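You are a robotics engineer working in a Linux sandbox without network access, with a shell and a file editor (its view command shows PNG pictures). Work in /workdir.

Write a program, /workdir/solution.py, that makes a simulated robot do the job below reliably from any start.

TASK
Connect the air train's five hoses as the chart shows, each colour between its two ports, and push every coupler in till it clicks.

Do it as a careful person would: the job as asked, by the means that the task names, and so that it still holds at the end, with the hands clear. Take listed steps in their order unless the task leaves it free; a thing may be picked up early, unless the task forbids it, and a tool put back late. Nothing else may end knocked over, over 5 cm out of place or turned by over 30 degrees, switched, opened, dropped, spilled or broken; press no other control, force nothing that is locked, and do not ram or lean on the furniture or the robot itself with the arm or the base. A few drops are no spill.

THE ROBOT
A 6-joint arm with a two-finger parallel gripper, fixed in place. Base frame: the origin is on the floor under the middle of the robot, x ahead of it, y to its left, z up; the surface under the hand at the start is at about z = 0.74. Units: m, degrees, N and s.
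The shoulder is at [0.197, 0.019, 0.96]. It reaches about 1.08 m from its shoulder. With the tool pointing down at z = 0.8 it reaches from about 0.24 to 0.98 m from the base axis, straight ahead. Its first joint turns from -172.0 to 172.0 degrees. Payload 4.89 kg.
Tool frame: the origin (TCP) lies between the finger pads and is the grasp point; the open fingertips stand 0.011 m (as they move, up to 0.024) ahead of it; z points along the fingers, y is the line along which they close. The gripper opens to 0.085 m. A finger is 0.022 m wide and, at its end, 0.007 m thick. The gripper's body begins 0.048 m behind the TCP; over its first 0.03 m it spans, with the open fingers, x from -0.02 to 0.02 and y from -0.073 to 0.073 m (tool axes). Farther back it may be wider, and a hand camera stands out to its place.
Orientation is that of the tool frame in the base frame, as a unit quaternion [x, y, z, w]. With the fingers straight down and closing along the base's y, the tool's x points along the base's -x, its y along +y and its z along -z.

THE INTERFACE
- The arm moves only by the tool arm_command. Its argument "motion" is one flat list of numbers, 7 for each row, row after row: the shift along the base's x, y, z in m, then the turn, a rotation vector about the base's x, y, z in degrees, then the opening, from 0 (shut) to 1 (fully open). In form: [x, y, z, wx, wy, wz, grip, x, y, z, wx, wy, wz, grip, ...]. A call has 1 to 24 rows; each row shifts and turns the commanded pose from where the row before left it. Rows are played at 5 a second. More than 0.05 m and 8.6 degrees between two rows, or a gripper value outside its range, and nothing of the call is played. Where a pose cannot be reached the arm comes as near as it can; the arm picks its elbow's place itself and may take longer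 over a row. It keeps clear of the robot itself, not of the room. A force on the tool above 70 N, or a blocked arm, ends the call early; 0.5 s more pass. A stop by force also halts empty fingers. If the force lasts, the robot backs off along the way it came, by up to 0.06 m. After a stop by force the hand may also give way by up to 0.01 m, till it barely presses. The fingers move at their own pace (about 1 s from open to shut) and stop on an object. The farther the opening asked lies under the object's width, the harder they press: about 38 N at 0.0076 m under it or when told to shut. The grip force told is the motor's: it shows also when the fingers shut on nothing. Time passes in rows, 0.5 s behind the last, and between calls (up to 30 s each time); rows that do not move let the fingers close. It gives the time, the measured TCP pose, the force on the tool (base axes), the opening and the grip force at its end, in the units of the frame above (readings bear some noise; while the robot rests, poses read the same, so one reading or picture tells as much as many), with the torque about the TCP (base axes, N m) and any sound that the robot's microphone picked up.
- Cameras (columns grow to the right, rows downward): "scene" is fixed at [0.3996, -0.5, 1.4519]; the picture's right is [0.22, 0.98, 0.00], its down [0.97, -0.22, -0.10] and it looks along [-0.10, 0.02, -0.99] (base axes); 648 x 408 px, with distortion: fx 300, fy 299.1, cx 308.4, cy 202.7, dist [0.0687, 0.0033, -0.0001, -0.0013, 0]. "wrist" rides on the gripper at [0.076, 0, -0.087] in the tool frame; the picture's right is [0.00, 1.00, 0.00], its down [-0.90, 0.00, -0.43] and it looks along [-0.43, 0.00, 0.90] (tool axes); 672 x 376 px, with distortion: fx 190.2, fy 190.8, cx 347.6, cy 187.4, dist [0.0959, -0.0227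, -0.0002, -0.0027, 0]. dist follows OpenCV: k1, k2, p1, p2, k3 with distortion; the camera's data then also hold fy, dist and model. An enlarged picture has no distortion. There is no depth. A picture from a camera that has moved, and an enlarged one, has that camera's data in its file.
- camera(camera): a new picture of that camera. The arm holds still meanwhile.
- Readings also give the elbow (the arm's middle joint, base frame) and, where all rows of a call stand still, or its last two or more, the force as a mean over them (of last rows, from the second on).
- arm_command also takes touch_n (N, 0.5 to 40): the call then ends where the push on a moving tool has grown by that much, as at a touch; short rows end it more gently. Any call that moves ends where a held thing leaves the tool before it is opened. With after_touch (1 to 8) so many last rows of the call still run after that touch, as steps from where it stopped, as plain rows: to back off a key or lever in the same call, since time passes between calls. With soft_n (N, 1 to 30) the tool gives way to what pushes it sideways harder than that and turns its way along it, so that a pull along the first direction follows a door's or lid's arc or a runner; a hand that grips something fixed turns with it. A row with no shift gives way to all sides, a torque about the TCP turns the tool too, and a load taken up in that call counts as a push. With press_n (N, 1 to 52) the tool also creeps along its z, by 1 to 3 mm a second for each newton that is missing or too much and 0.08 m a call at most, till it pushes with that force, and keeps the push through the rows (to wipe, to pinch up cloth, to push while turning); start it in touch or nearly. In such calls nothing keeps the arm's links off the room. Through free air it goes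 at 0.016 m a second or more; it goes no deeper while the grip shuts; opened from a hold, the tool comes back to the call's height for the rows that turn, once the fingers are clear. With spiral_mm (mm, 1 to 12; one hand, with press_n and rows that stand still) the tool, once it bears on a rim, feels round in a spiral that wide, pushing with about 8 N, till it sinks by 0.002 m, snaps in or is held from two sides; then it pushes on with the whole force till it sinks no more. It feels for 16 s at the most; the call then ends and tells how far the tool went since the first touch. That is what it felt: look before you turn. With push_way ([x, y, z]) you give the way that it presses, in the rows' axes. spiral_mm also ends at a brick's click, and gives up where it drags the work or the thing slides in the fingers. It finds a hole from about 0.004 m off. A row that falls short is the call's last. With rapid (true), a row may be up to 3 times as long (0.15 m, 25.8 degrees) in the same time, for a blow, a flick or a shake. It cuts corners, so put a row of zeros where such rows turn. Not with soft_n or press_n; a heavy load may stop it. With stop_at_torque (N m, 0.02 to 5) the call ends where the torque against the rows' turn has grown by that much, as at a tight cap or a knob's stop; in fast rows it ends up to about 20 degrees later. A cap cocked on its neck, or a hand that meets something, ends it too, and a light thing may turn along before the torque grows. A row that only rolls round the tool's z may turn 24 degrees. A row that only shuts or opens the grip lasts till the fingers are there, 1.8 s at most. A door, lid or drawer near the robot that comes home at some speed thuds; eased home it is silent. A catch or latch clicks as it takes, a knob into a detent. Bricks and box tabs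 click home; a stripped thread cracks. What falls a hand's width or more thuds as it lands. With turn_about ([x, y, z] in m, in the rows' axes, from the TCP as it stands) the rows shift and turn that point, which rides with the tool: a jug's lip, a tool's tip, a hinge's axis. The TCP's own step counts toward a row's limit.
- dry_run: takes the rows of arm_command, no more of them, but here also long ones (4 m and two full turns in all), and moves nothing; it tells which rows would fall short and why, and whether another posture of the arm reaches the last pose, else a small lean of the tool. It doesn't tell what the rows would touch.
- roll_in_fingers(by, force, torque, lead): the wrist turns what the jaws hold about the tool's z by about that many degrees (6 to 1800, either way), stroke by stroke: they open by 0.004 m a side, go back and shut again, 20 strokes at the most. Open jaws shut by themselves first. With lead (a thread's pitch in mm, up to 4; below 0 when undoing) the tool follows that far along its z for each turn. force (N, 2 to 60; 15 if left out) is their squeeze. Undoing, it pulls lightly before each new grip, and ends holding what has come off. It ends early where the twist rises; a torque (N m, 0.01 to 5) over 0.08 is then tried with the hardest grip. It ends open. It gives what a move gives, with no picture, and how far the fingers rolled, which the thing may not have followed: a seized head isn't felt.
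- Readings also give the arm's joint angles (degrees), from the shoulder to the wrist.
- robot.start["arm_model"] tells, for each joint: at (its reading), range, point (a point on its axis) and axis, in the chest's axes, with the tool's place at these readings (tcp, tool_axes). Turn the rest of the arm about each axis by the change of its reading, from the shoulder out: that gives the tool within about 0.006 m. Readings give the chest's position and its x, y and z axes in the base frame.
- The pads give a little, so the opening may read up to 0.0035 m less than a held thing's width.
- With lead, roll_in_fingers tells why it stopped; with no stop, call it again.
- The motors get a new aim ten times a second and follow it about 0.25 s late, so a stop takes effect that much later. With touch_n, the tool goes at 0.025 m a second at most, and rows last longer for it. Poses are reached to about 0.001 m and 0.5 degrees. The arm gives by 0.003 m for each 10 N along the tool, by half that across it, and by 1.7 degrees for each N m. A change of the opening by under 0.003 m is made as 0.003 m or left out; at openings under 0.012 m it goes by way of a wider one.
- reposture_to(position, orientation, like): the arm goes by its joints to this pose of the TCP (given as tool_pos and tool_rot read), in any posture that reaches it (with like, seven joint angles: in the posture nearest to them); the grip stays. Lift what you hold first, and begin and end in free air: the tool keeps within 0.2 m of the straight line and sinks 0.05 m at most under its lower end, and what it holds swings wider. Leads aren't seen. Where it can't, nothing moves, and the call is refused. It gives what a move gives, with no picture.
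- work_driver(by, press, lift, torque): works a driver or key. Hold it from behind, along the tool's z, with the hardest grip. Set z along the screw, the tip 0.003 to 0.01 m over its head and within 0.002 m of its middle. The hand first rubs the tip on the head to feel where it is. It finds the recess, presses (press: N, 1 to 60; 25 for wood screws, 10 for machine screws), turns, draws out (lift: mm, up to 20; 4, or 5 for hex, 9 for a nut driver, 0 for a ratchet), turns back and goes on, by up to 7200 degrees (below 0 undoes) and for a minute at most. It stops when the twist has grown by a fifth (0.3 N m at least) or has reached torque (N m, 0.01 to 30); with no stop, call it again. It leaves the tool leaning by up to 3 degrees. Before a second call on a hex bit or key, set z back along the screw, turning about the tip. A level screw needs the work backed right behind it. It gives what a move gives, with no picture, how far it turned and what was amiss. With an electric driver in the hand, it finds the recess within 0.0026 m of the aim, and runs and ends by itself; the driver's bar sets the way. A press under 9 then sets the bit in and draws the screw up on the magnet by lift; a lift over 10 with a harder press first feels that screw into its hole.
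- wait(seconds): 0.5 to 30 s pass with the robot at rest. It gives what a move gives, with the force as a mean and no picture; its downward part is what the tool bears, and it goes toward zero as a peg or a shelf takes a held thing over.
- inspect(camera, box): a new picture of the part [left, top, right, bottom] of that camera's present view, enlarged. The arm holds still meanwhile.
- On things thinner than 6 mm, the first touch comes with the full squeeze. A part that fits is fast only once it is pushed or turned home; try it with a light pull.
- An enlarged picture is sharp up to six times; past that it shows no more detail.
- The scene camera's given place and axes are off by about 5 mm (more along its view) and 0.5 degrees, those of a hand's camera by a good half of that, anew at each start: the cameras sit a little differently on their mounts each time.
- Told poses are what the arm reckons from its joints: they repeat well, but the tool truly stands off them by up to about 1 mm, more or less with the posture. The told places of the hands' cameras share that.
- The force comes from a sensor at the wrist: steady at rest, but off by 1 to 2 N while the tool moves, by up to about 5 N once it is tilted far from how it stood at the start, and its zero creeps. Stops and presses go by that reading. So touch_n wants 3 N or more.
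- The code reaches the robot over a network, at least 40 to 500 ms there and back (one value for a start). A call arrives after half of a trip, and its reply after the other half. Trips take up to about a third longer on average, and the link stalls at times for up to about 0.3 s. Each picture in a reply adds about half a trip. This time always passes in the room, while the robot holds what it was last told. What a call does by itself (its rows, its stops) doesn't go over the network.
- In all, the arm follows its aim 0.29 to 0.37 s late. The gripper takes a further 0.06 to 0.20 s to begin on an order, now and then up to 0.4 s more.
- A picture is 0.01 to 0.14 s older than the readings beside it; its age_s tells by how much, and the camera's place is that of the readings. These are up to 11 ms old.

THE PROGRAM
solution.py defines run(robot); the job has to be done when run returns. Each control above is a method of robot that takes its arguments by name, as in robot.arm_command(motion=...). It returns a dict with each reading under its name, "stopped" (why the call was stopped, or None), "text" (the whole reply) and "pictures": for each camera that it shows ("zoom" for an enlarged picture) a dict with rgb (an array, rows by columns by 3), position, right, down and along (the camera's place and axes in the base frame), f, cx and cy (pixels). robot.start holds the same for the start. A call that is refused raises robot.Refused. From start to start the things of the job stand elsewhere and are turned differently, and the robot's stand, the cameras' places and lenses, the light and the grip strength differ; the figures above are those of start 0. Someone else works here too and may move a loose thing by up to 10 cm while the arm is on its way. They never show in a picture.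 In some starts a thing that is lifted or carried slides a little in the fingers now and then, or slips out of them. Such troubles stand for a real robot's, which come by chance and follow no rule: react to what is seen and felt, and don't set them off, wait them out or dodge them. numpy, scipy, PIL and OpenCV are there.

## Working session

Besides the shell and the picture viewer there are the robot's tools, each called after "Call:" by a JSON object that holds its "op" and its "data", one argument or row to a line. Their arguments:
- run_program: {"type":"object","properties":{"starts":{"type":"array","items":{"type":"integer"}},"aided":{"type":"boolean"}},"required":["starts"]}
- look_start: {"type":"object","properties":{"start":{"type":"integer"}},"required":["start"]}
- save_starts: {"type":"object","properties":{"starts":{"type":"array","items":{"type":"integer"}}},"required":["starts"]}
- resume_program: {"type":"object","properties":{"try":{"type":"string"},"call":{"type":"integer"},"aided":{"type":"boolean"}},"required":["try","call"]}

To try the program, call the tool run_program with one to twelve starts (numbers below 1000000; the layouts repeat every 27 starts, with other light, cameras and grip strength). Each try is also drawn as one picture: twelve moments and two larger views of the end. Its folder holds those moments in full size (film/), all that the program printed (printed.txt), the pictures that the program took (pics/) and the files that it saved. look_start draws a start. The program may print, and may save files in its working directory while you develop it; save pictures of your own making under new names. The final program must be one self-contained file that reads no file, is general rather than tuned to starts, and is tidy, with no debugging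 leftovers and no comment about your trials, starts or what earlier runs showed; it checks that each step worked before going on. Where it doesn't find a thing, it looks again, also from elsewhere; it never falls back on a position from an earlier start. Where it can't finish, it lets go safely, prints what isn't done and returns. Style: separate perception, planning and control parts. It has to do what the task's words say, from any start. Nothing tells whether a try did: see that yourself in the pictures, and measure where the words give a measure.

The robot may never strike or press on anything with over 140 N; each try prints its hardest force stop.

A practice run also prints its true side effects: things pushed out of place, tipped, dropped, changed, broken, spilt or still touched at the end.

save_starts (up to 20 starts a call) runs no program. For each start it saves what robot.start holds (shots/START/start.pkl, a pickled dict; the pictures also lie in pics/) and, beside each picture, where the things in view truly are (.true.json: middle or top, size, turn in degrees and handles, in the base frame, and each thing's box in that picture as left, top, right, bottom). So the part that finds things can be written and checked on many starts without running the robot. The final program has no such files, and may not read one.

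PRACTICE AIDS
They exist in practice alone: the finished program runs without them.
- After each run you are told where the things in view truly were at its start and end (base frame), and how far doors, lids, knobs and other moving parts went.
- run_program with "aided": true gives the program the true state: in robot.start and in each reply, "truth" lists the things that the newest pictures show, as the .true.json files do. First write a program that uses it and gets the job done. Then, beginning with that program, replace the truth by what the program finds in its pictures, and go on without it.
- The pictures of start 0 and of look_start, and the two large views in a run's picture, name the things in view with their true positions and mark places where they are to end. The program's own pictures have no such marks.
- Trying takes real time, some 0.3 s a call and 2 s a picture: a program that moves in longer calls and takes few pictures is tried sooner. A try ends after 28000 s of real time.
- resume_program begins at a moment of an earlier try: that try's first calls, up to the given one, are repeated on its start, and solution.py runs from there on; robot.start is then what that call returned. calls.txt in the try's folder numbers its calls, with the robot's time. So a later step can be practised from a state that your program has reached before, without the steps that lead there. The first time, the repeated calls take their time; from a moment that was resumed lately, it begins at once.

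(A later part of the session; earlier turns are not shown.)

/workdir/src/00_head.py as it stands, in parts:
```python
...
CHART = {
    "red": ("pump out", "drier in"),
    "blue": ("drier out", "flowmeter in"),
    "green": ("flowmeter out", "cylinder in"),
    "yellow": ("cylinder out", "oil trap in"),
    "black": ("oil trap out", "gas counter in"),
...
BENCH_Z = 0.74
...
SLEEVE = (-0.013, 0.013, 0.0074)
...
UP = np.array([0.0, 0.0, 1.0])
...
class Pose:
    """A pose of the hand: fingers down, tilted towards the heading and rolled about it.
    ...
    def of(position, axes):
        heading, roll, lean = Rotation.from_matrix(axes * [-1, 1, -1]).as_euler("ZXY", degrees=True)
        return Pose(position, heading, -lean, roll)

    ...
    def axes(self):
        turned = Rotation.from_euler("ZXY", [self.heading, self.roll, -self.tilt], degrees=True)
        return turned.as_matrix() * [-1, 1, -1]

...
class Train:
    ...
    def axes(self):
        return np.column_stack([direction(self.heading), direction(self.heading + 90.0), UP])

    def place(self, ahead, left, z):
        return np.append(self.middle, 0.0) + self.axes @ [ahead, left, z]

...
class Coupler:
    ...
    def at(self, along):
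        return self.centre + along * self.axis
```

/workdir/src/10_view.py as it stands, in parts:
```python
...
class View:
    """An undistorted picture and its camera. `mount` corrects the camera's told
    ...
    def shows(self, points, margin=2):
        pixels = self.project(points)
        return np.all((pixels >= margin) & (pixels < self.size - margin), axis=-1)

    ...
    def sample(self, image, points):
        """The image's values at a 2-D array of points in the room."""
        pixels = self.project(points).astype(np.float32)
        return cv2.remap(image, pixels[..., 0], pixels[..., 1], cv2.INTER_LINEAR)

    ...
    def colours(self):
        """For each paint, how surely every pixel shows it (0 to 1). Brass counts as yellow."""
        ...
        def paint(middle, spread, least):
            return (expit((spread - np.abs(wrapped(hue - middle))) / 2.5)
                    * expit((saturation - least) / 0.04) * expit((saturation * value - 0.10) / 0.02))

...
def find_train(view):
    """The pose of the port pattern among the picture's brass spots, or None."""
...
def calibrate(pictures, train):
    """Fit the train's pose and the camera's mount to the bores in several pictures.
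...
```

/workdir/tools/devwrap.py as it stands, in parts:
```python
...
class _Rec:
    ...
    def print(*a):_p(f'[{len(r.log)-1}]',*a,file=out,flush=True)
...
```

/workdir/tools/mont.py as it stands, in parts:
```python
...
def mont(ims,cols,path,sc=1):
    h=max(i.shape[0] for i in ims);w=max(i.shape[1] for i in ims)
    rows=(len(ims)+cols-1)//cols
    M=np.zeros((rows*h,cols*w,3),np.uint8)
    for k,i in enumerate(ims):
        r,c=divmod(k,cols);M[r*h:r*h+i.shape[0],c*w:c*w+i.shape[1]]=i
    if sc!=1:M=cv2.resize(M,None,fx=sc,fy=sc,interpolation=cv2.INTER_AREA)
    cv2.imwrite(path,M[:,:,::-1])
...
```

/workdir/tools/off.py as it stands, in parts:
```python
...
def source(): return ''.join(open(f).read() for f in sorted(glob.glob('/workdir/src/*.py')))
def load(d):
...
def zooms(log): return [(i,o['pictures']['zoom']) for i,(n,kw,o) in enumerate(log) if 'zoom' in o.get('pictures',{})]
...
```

View /workdir/view/a.png

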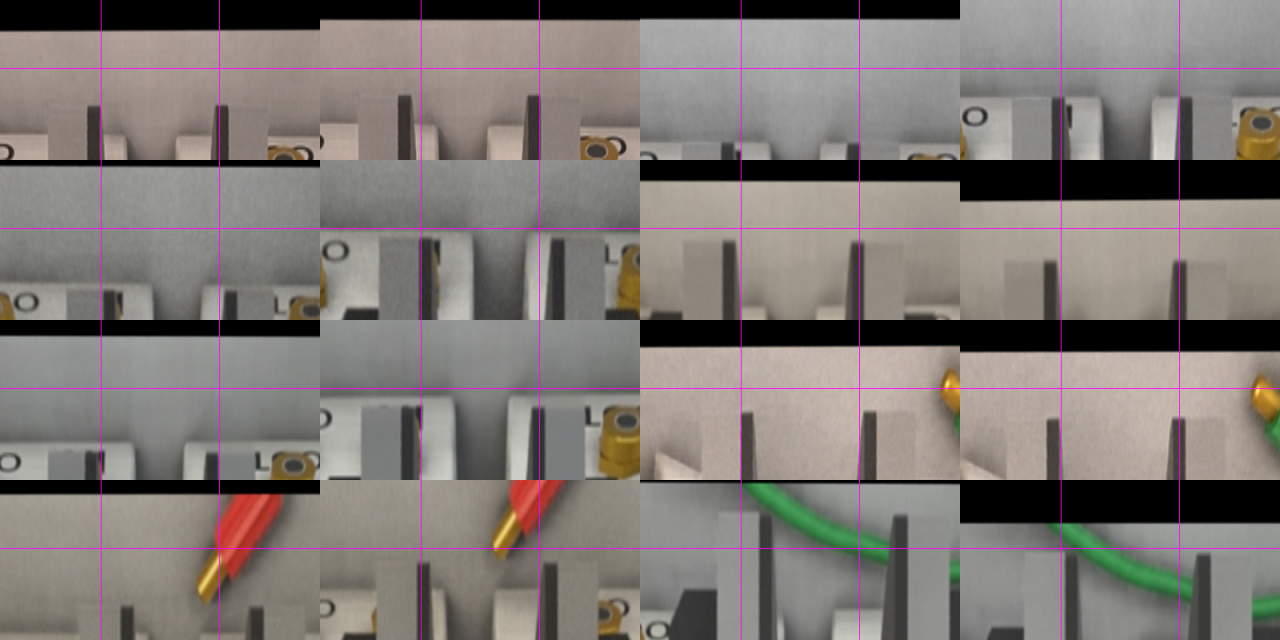

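```bash
cd /workdir; cat > src/20_map.py <<'E'

class BenchMap:
    """The paints lying on a part of the bench, seen straight from above in the train's axes."""

    def __init__(self, views, train, ahead, left, cell=0.001):
        self.train, self.cell = train, cell
        self.corner = np.array([ahead[0], left[0]])
        rows, columns = np.meshgrid(np.arange(*ahead, cell), np.arange(*left, cell), indexing="ij")
        local = np.stack([rows, columns, np.full_like(rows, BENCH_Z + 0.006)], axis=-1)
        points = train.place(0, 0, 0) + local @ train.axes.T
        self.seen = np.zeros(rows.shape, bool)
        self.paint = {colour: np.zeros(rows.shape, np.float32) for colour in CHART}
        for view in views:
            fresh = view.shows(points) & ~self.seen & (rows < 0.008)
            for colour, layer in self.paint.items():
                layer[fresh] = view.sample(view.colours[colour], points)[fresh]
            self.seen |= fresh
        self.taken = np.clip(sum(self.paint.values()), 0.0, 1.0)

    def read(self, layer, points):
        """The layer's values at these points (x, y, ...) of the room."""
        flat = (points[..., :2] - self.train.middle) @ self.train.axes[:2, :2]
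        cells = np.moveaxis((flat - self.corner) / self.cell, -1, 0)
        return ndimage.map_coordinates(layer, cells, order=1, output=np.float32)

    def point(self, row, column):
        return self.train.place(*(self.corner + self.cell * np.array([row, column])), BENCH_Z + SLEEVE[2])


def patch(along, across, step=0.002):
    """Points (along, across) that fill a rectangle."""
    spans = [np.linspace(low, high, max(2, round((high - low) / step) + 1)) for low, high in (along, across)]
    return np.stack(np.meshgrid(*spans), axis=-1).reshape(-1, 2)


def both_sides(points):
    return np.vstack([points, points * [1, -1]])


def laid_out(points, centres, headings):
    """Points (along, across) put at each of the centres and headings."""
    angle = np.radians(headings)[..., None]
    along, across = points.T
    return np.asarray(centres)[..., None, :2] + np.stack(
        [along * np.cos(angle) - across * np.sin(angle), along * np.sin(angle) + across * np.cos(angle)], axis=-1)


def coupler_scores(bench, colour, centres, headings):
    """How well couplers of this colour at these places fit the map (about 1 at best)."""
    own, brass = bench.paint[colour], bench.paint["yellow"]
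    others = np.clip(bench.taken - own - (brass if colour != "yellow" else 0), 0.0, 1.0)

    def share(layer, points):
        return bench.read(layer, laid_out(points, centres, headings)).mean(axis=-1)

    def shown(layer, points):
        return share(layer, points) + 0.6 * share(others, points)

    sleeve = patch((-0.010, 0.010), (-0.006, 0.006), 0.003)
    nose = patch((0.018, 0.025), (-0.002, 0.002))
    tail = patch((-0.0185, -0.0165), (-0.002, 0.002))
    hose = patch((-0.034, -0.026), (-0.001, 0.001))
    beside = both_sides(np.vstack([patch((0.019, 0.027), (0.0075, 0.0085)), patch((-0.028, -0.020), (0.008, 0.009)),
                                   patch((-0.008, 0.008), (0.0115, 0.0125), 0.004)]))
    beyond = patch((0.033, 0.037), (-0.002, 0.002))
    score = (0.45 * shown(own, sleeve) + 0.3 * shown(brass, nose) + 0.1 * shown(brass, tail)
             + 0.15 * shown(own, hose) - 0.25 * share(own, beside)
             - (0.3 if colour == "yellow" else 0.05) * share(own, beyond))
    if colour != "yellow":
        score -= 0.2 * share(brass, hose) + 0.2 * share(brass, beyond) * share(brass, beside)
    return score * (share(own, sleeve) > 0.4) * (share(brass, nose) + share(brass, tail) > 0.3)


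def find_couplers(bench, colour):
    """The couplers of one colour that lie on the map, the surest first."""
    width = ndimage.uniform_filter(bench.paint[colour], round(0.013 / bench.cell))
    near_brass = ndimage.maximum_filter(bench.paint["yellow"], round(0.04 / bench.cell)) > 0.5
    stride = round(0.002 / bench.cell)
    cells = np.argwhere(((width > 0.62) & near_brass)[::stride, ::stride]) * stride
    if not len(cells):
        return []
    centres = np.array([bench.point(*cell) for cell in cells])
    headings = np.arange(0.0, 360.0, 7.5)
    scores = coupler_scores(bench, colour, centres[:, None], headings[None])
    found = []
    while scores.max() > 0.62:
        index, turn = np.unravel_index(scores.argmax(), scores.shape)
        best = Coupler(colour, centres[index], headings[turn], score=float(scores.max()))
        found.append(best)
        along, across = ((centres - best.centre) @ np.column_stack([best.axis, np.cross(UP, best.axis)])).T
        scores[(np.abs(along) < 0.026) & (np.abs(across) < 0.012)] = 0.0
    return found

E
cat > /tmp/t.py <<'E'
import sys,time;sys.path.insert(0,'tools');from off import *
exec(source());ims=[]
for s in (1,4,8,14,17,19,20,25):
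    log=load(f'runs/010_start{s}');Z=[p for i,p in zooms(log)][-8:]
    t=find_train(View(Z[0]));t,m=calibrate(Z[1:5],t)
    t0=time.time()
    b=BenchMap([View(p,m) for p in Z[5:7]],t,(-0.42,0.01),(-0.6,0.6))
    tr={tuple(x['centre']):x for k in(-3,-4,-5) for x in log[k][2].get('truth',[]) if 'coupler' in x['name']}
    im=paint(b.paint);im[~b.seen]=(200,200,255);o=[]
    for c in CHART:
        for k in find_couplers(b,c):
            e=min(np.linalg.norm(k.at(.0035)[:2]-x['centre'][:2]) for x in tr.values() if c in x['name'])
            o.append(f'{c[:3]} {k.score:.2f}/{e*1e3:.0f}')
            P=[tuple(((t.local(k.at(a))[:2]-b.corner)/b.cell)[::-1].astype(int)) for a in(0,0.04)]
            cv2.arrowedLine(im,*P,(255,0,255),1)
    print(s,round(time.time()-t0,1),*o);ims.append(im)
mont(ims,2,'view/a.png',0.8)
E
python3 /tmp/t.py
```

```text
1 1.6 red 0.95/1 red 0.93/1 blu 0.94/4 blu 0.91/3 gre 0.97/2 gre 0.97/1 yel 0.95/4 yel 0.95/3 bla 0.92/3 bla 0.91/2 bla 0.63/78
4 1.2 red 0.99/1 red 0.99/1 blu 0.93/1 blu 0.90/2 gre 0.96/2 gre 0.91/2 yel 0.97/1 yel 0.97/2 bla 0.94/0 bla 0.92/1
8 1.3 red 0.96/3 red 0.95/1 blu 0.91/1 blu 0.91/1 gre 0.93/3 gre 0.84/2 yel 0.97/2 yel 0.96/3 bla 0.93/3 bla 0.91/3
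14 1.1 red 0.86/2 red 0.85/1 blu 0.96/2 blu 0.96/1 gre 0.94/2 gre 0.92/2 yel 0.95/6 yel 0.94/5 bla 0.91/3 bla 0.90/1
17 1.5 red 0.98/1 red 0.94/2 blu 0.98/1 blu 0.97/1 gre 0.97/1 gre 0.96/1 yel 0.99/3 yel 0.98/1 yel 0.71/178 bla 0.93/0 bla 0.91/1
19 1.5 red 0.96/1 red 0.95/2 blu 0.97/2 blu 0.95/2 gre 0.92/1 yel 0.95/6 yel 0.94/8 yel 0.73/50 yel 0.70/42 bla 0.97/3 bla 0.96/3
20 2.0 red 0.88/0 red 0.69/1 blu 0.92/0 blu 0.87/2 gre 0.97/2 gre 0.90/1 yel 1.00/1 yel 1.00/2 yel 0.77/67 yel 0.74/125 yel 0.73/241 yel 0.71/143 yel 0.68/46 bla 0.97/2 bla 0.92/2
25 1.6 red 0.99/2 red 0.97/1 blu 0.97/2 blu 0.95/2 gre 0.96/2 gre 0.94/1 yel 0.98/2 yel 0.97/1 bla 0.94/4 bla 0.92/2
```

View /workdir/view/a.png

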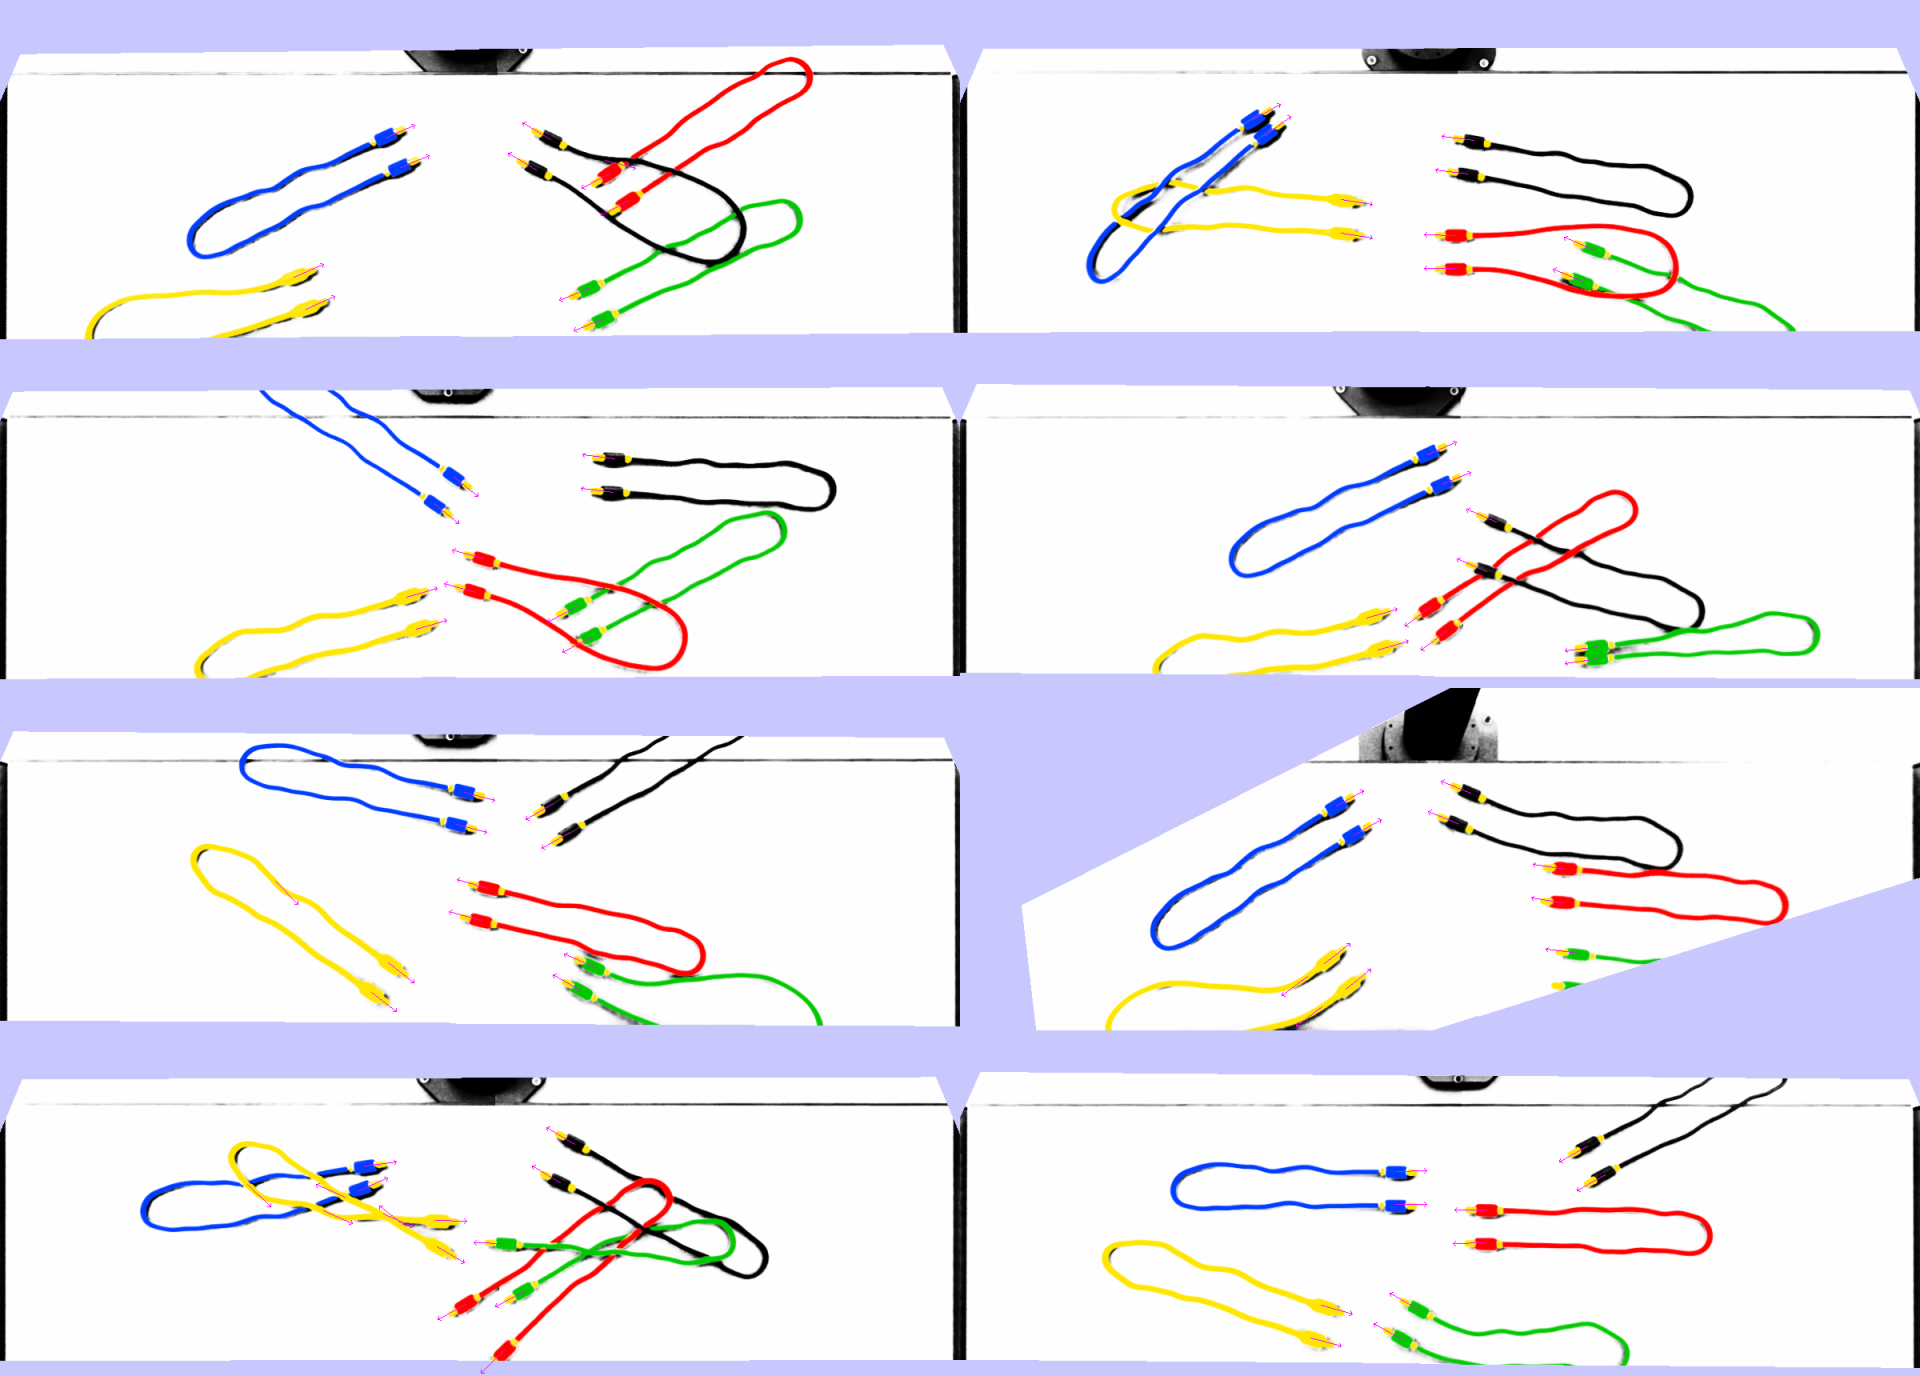

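```bash
cd /workdir; cat > /tmp/t.py <<'E'
import sys,time;sys.path.insert(0,'tools');from off import *
exec(source());ims=[]
log=load('runs/010_start19')
for n,kw,o in log[9:]:
    if n=='arm_command':print(len(kw['motion'])//7,o['stopped'],Pose.of(np.array(o['tool_pos']),Rotation.from_quat(o['tool_rot']).as_matrix()),o['joint angles'])
print(log[-5][2]['text'][-300:])
for s in (1,4,8,14,17,19,20,25):
    log=load(f'runs/010_start{s}');Z=[p for i,p in zooms(log)][-8:]
    t=find_train(View(Z[0]));t,m=calibrate(Z[1:5],t);V=[View(p,m) for p in Z[5:7]]
    b=BenchMap(V,t,(-0.42,0.01),(-0.6,0.6))
    for c in ('black','blue','yellow'):
        k=find_couplers(b,c)[0];v=[v for v in V if v.shows(k.centre)][0]
        G=k.centre+np.arange(-.06,.04,.0005)[None,:,None]*k.axis+np.arange(-.02,.02,.0005)[:,None,None]*np.cross(UP,k.axis)
        P=v.sample(v.balanced,G);ims.append(np.clip(P*170,0,255).astype(np.uint8))
        val=P.max(axis=2)
        if c=='black':print(s,'black sleeve',np.percentile(val[30:50,100:140],[10,50,90]).round(2),'hose',val[:,10:60].min(0).mean().round(2),end=' ')
        else:
            pm=v.sample(v.colours[c],G);print(c,'shadow',np.percentile(val[pm<.3],[1,3,6]).round(2),end=' ')
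    print()
mont(ims,6,'view/a.png',1)
E
python3 /tmp/t.py
```

```text
8 None Pose(position=array([ 0.1862, -0.6415,  0.8873]), heading=np.float64(-20.992473483254464), tilt=np.float64(14.104598646418367), roll=np.float64(0.16093392082243846)) [-95.9, 26.4, 0.0, 98.6, 128.7, 76.4, -74.3]
10 None Pose(position=array([ 0.3691, -0.4846,  1.0926]), heading=np.float64(-24.01727036794956), tilt=np.float64(-13.742169853654454), roll=np.float64(11.370961070165263)) [-70.0, 20.3, 0.0, 70.5, 73.1, 92.2, -47.1]
1 None Pose(position=array([ 0.3691, -0.4847,  1.0925]), heading=np.float64(-24.01727036794956), tilt=np.float64(-13.742169853654454), roll=np.float64(11.370961070165263)) [-70.0, 20.3, 0.0, 70.5, 73.1, 92.2, -47.1]
2, 0.1, 0.02]
finger_gap: 0.0853
finger_force: 0.1
joint angles: [-70.0, 20.3, 0.0, 70.5, 73.1, 92.2, -47.1]
elbow: [0.1171, -0.1358, 1.359]
joints allow a turn about the tool's z of: [220.0, -120.0]
chest position: [-0.0, -0.0, 0.9601]
chest axes: [[1.0, 0.0, 0.0], [0.0, 1.0, 0.0], [0.0, 0.0, 1.0]]
1 black sleeve [0.28 0.36 0.44] hose 0.25 blue shadow [0.31 0.36 0.4 ] yellow shadow [0.04 0.41 0.49] 
4 black sleeve [0.32 0.35 0.41] hose 0.27 blue shadow [0.22 0.26 0.36] yellow shadow [0.54 0.63 0.69] 
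8 black sleeve [0.25 0.31 0.45] hose 0.25 blue shadow [0.56 0.64 0.68] yellow shadow [0.49 0.55 0.62] 
14 black sleeve [0.33 0.38 0.44] hose 0.3 blue shadow [0.36 0.4  0.45] yellow shadow [0.53 0.58 0.65] 
17 black sleeve [0.28 0.38 0.46] hose 0.27 blue shadow [0.41 0.5  0.54] yellow shadow [0.59 0.65 0.67] 
19 black sleeve [0.3  0.37 0.41] hose 0.27 blue shadow [0.37 0.41 0.46] yellow shadow [0.44 0.46 0.49] 
20 black sleeve [0.27 0.33 0.38] hose 0.25 blue shadow [0.33 0.38 0.43] yellow shadow [0.49 0.53 0.58] 
25 black sleeve [0.33 0.38 0.44] hose 0.33 blue shadow [0.42 0.5  0.57] yellow shadow [0.58 0.62 0.65] 
```

View /workdir/view/a.png

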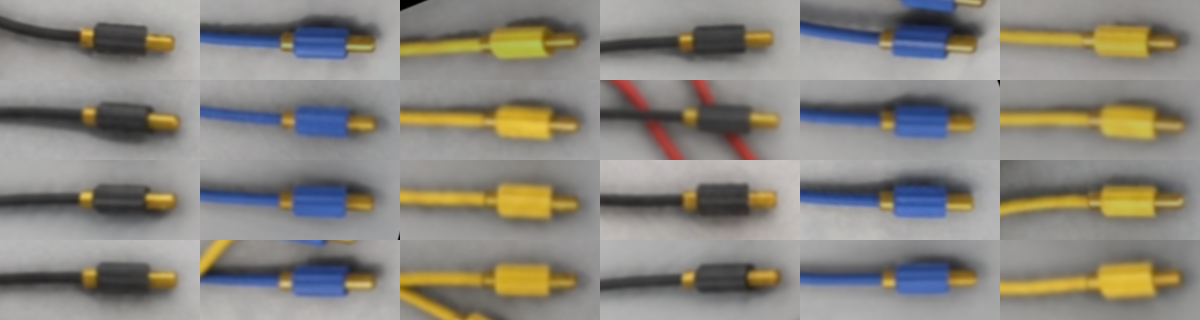

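```bash
cd /workdir; cat > /tmp/t.py <<'E'
import sys,time;sys.path.insert(0,'tools');from off import *
exec(source());ims=[]
log=load('runs/010_start19')
P=np.array(log[0][2]['tool_pos']);R=Rotation.from_quat(log[0][2]['tool_rot'])
for n,kw,o in log[:13]:
    if n=='arm_command':
        for r in np.array(kw['motion']).reshape(-1,7):P=P+r[:3];R=Rotation.from_rotvec(r[3:6],degrees=True)*R
        f=lambda p:f'{p.position} {p.heading:.0f} {p.tilt:.0f} {p.roll:.0f}'
        print(len(kw['motion'])//7,o['time'],f(Pose.of(P,R.as_matrix())),'|',f(Pose.of(np.array(o['tool_pos']),Rotation.from_quat(o['tool_rot']).as_matrix())),o['joint angles'],o['text'].split('chest axes')[1][50:])
E
python3 /tmp/t.py
```

```text
12 2.3 [ 0.084  -0.4421  1.08  ] -79 20 0 | [ 0.0912 -0.4788  1.0981] -56 14 0 [-108.5, -10.5, 0.0, 109.3, 107.3, 78.7, -52.1] 0]]
1 3.3 [ 0.084  -0.4421  1.08  ] -79 20 0 | [ 0.0913 -0.4789  1.0981] -55 14 0 [-108.5, -10.4, 0.0, 109.2, 107.2, 78.8, -52.2] 0]]
15 6.9 [ 0.4963 -0.285   0.87  ] -45 20 0 | [ 0.5033 -0.321   0.8875] -21 14 -0 [-53.5, 12.7, 0.0, 121.5, 146.1, 82.6, -31.7] 0]]
8 9.2 [ 0.3937 -0.3885  0.89  ] -85 15 0 | [ 0.3998 -0.4242  0.9071] -61 9 2 [-66.9, 11.1, 0.0, 118.0, 138.3, 87.0, -5.8] 0]]
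12 12.4 [ 0.2821 -0.5011  0.89  ] -5 15 0 | [ 0.2887 -0.5375  0.9075] 19 9 2 [-84.0, 19.6, 0.0, 102.4, 118.2, 81.1, -103.1] 0]]
8 14.7 [ 0.1795 -0.6046  0.87  ] -45 20 0 | [ 0.1862 -0.6415  0.8873] -21 14 0 [-95.9, 26.4, 0.0, 98.6, 128.7, 76.4, -74.3] 0]]
10 17.8 [ 0.3627 -0.4482  1.075 ] -45 -10 -0 | [ 0.3691 -0.4846  1.0926] -24 -14 11 [-70.0, 20.3, 0.0, 70.5, 73.1, 92.2, -47.1] 0]]
```

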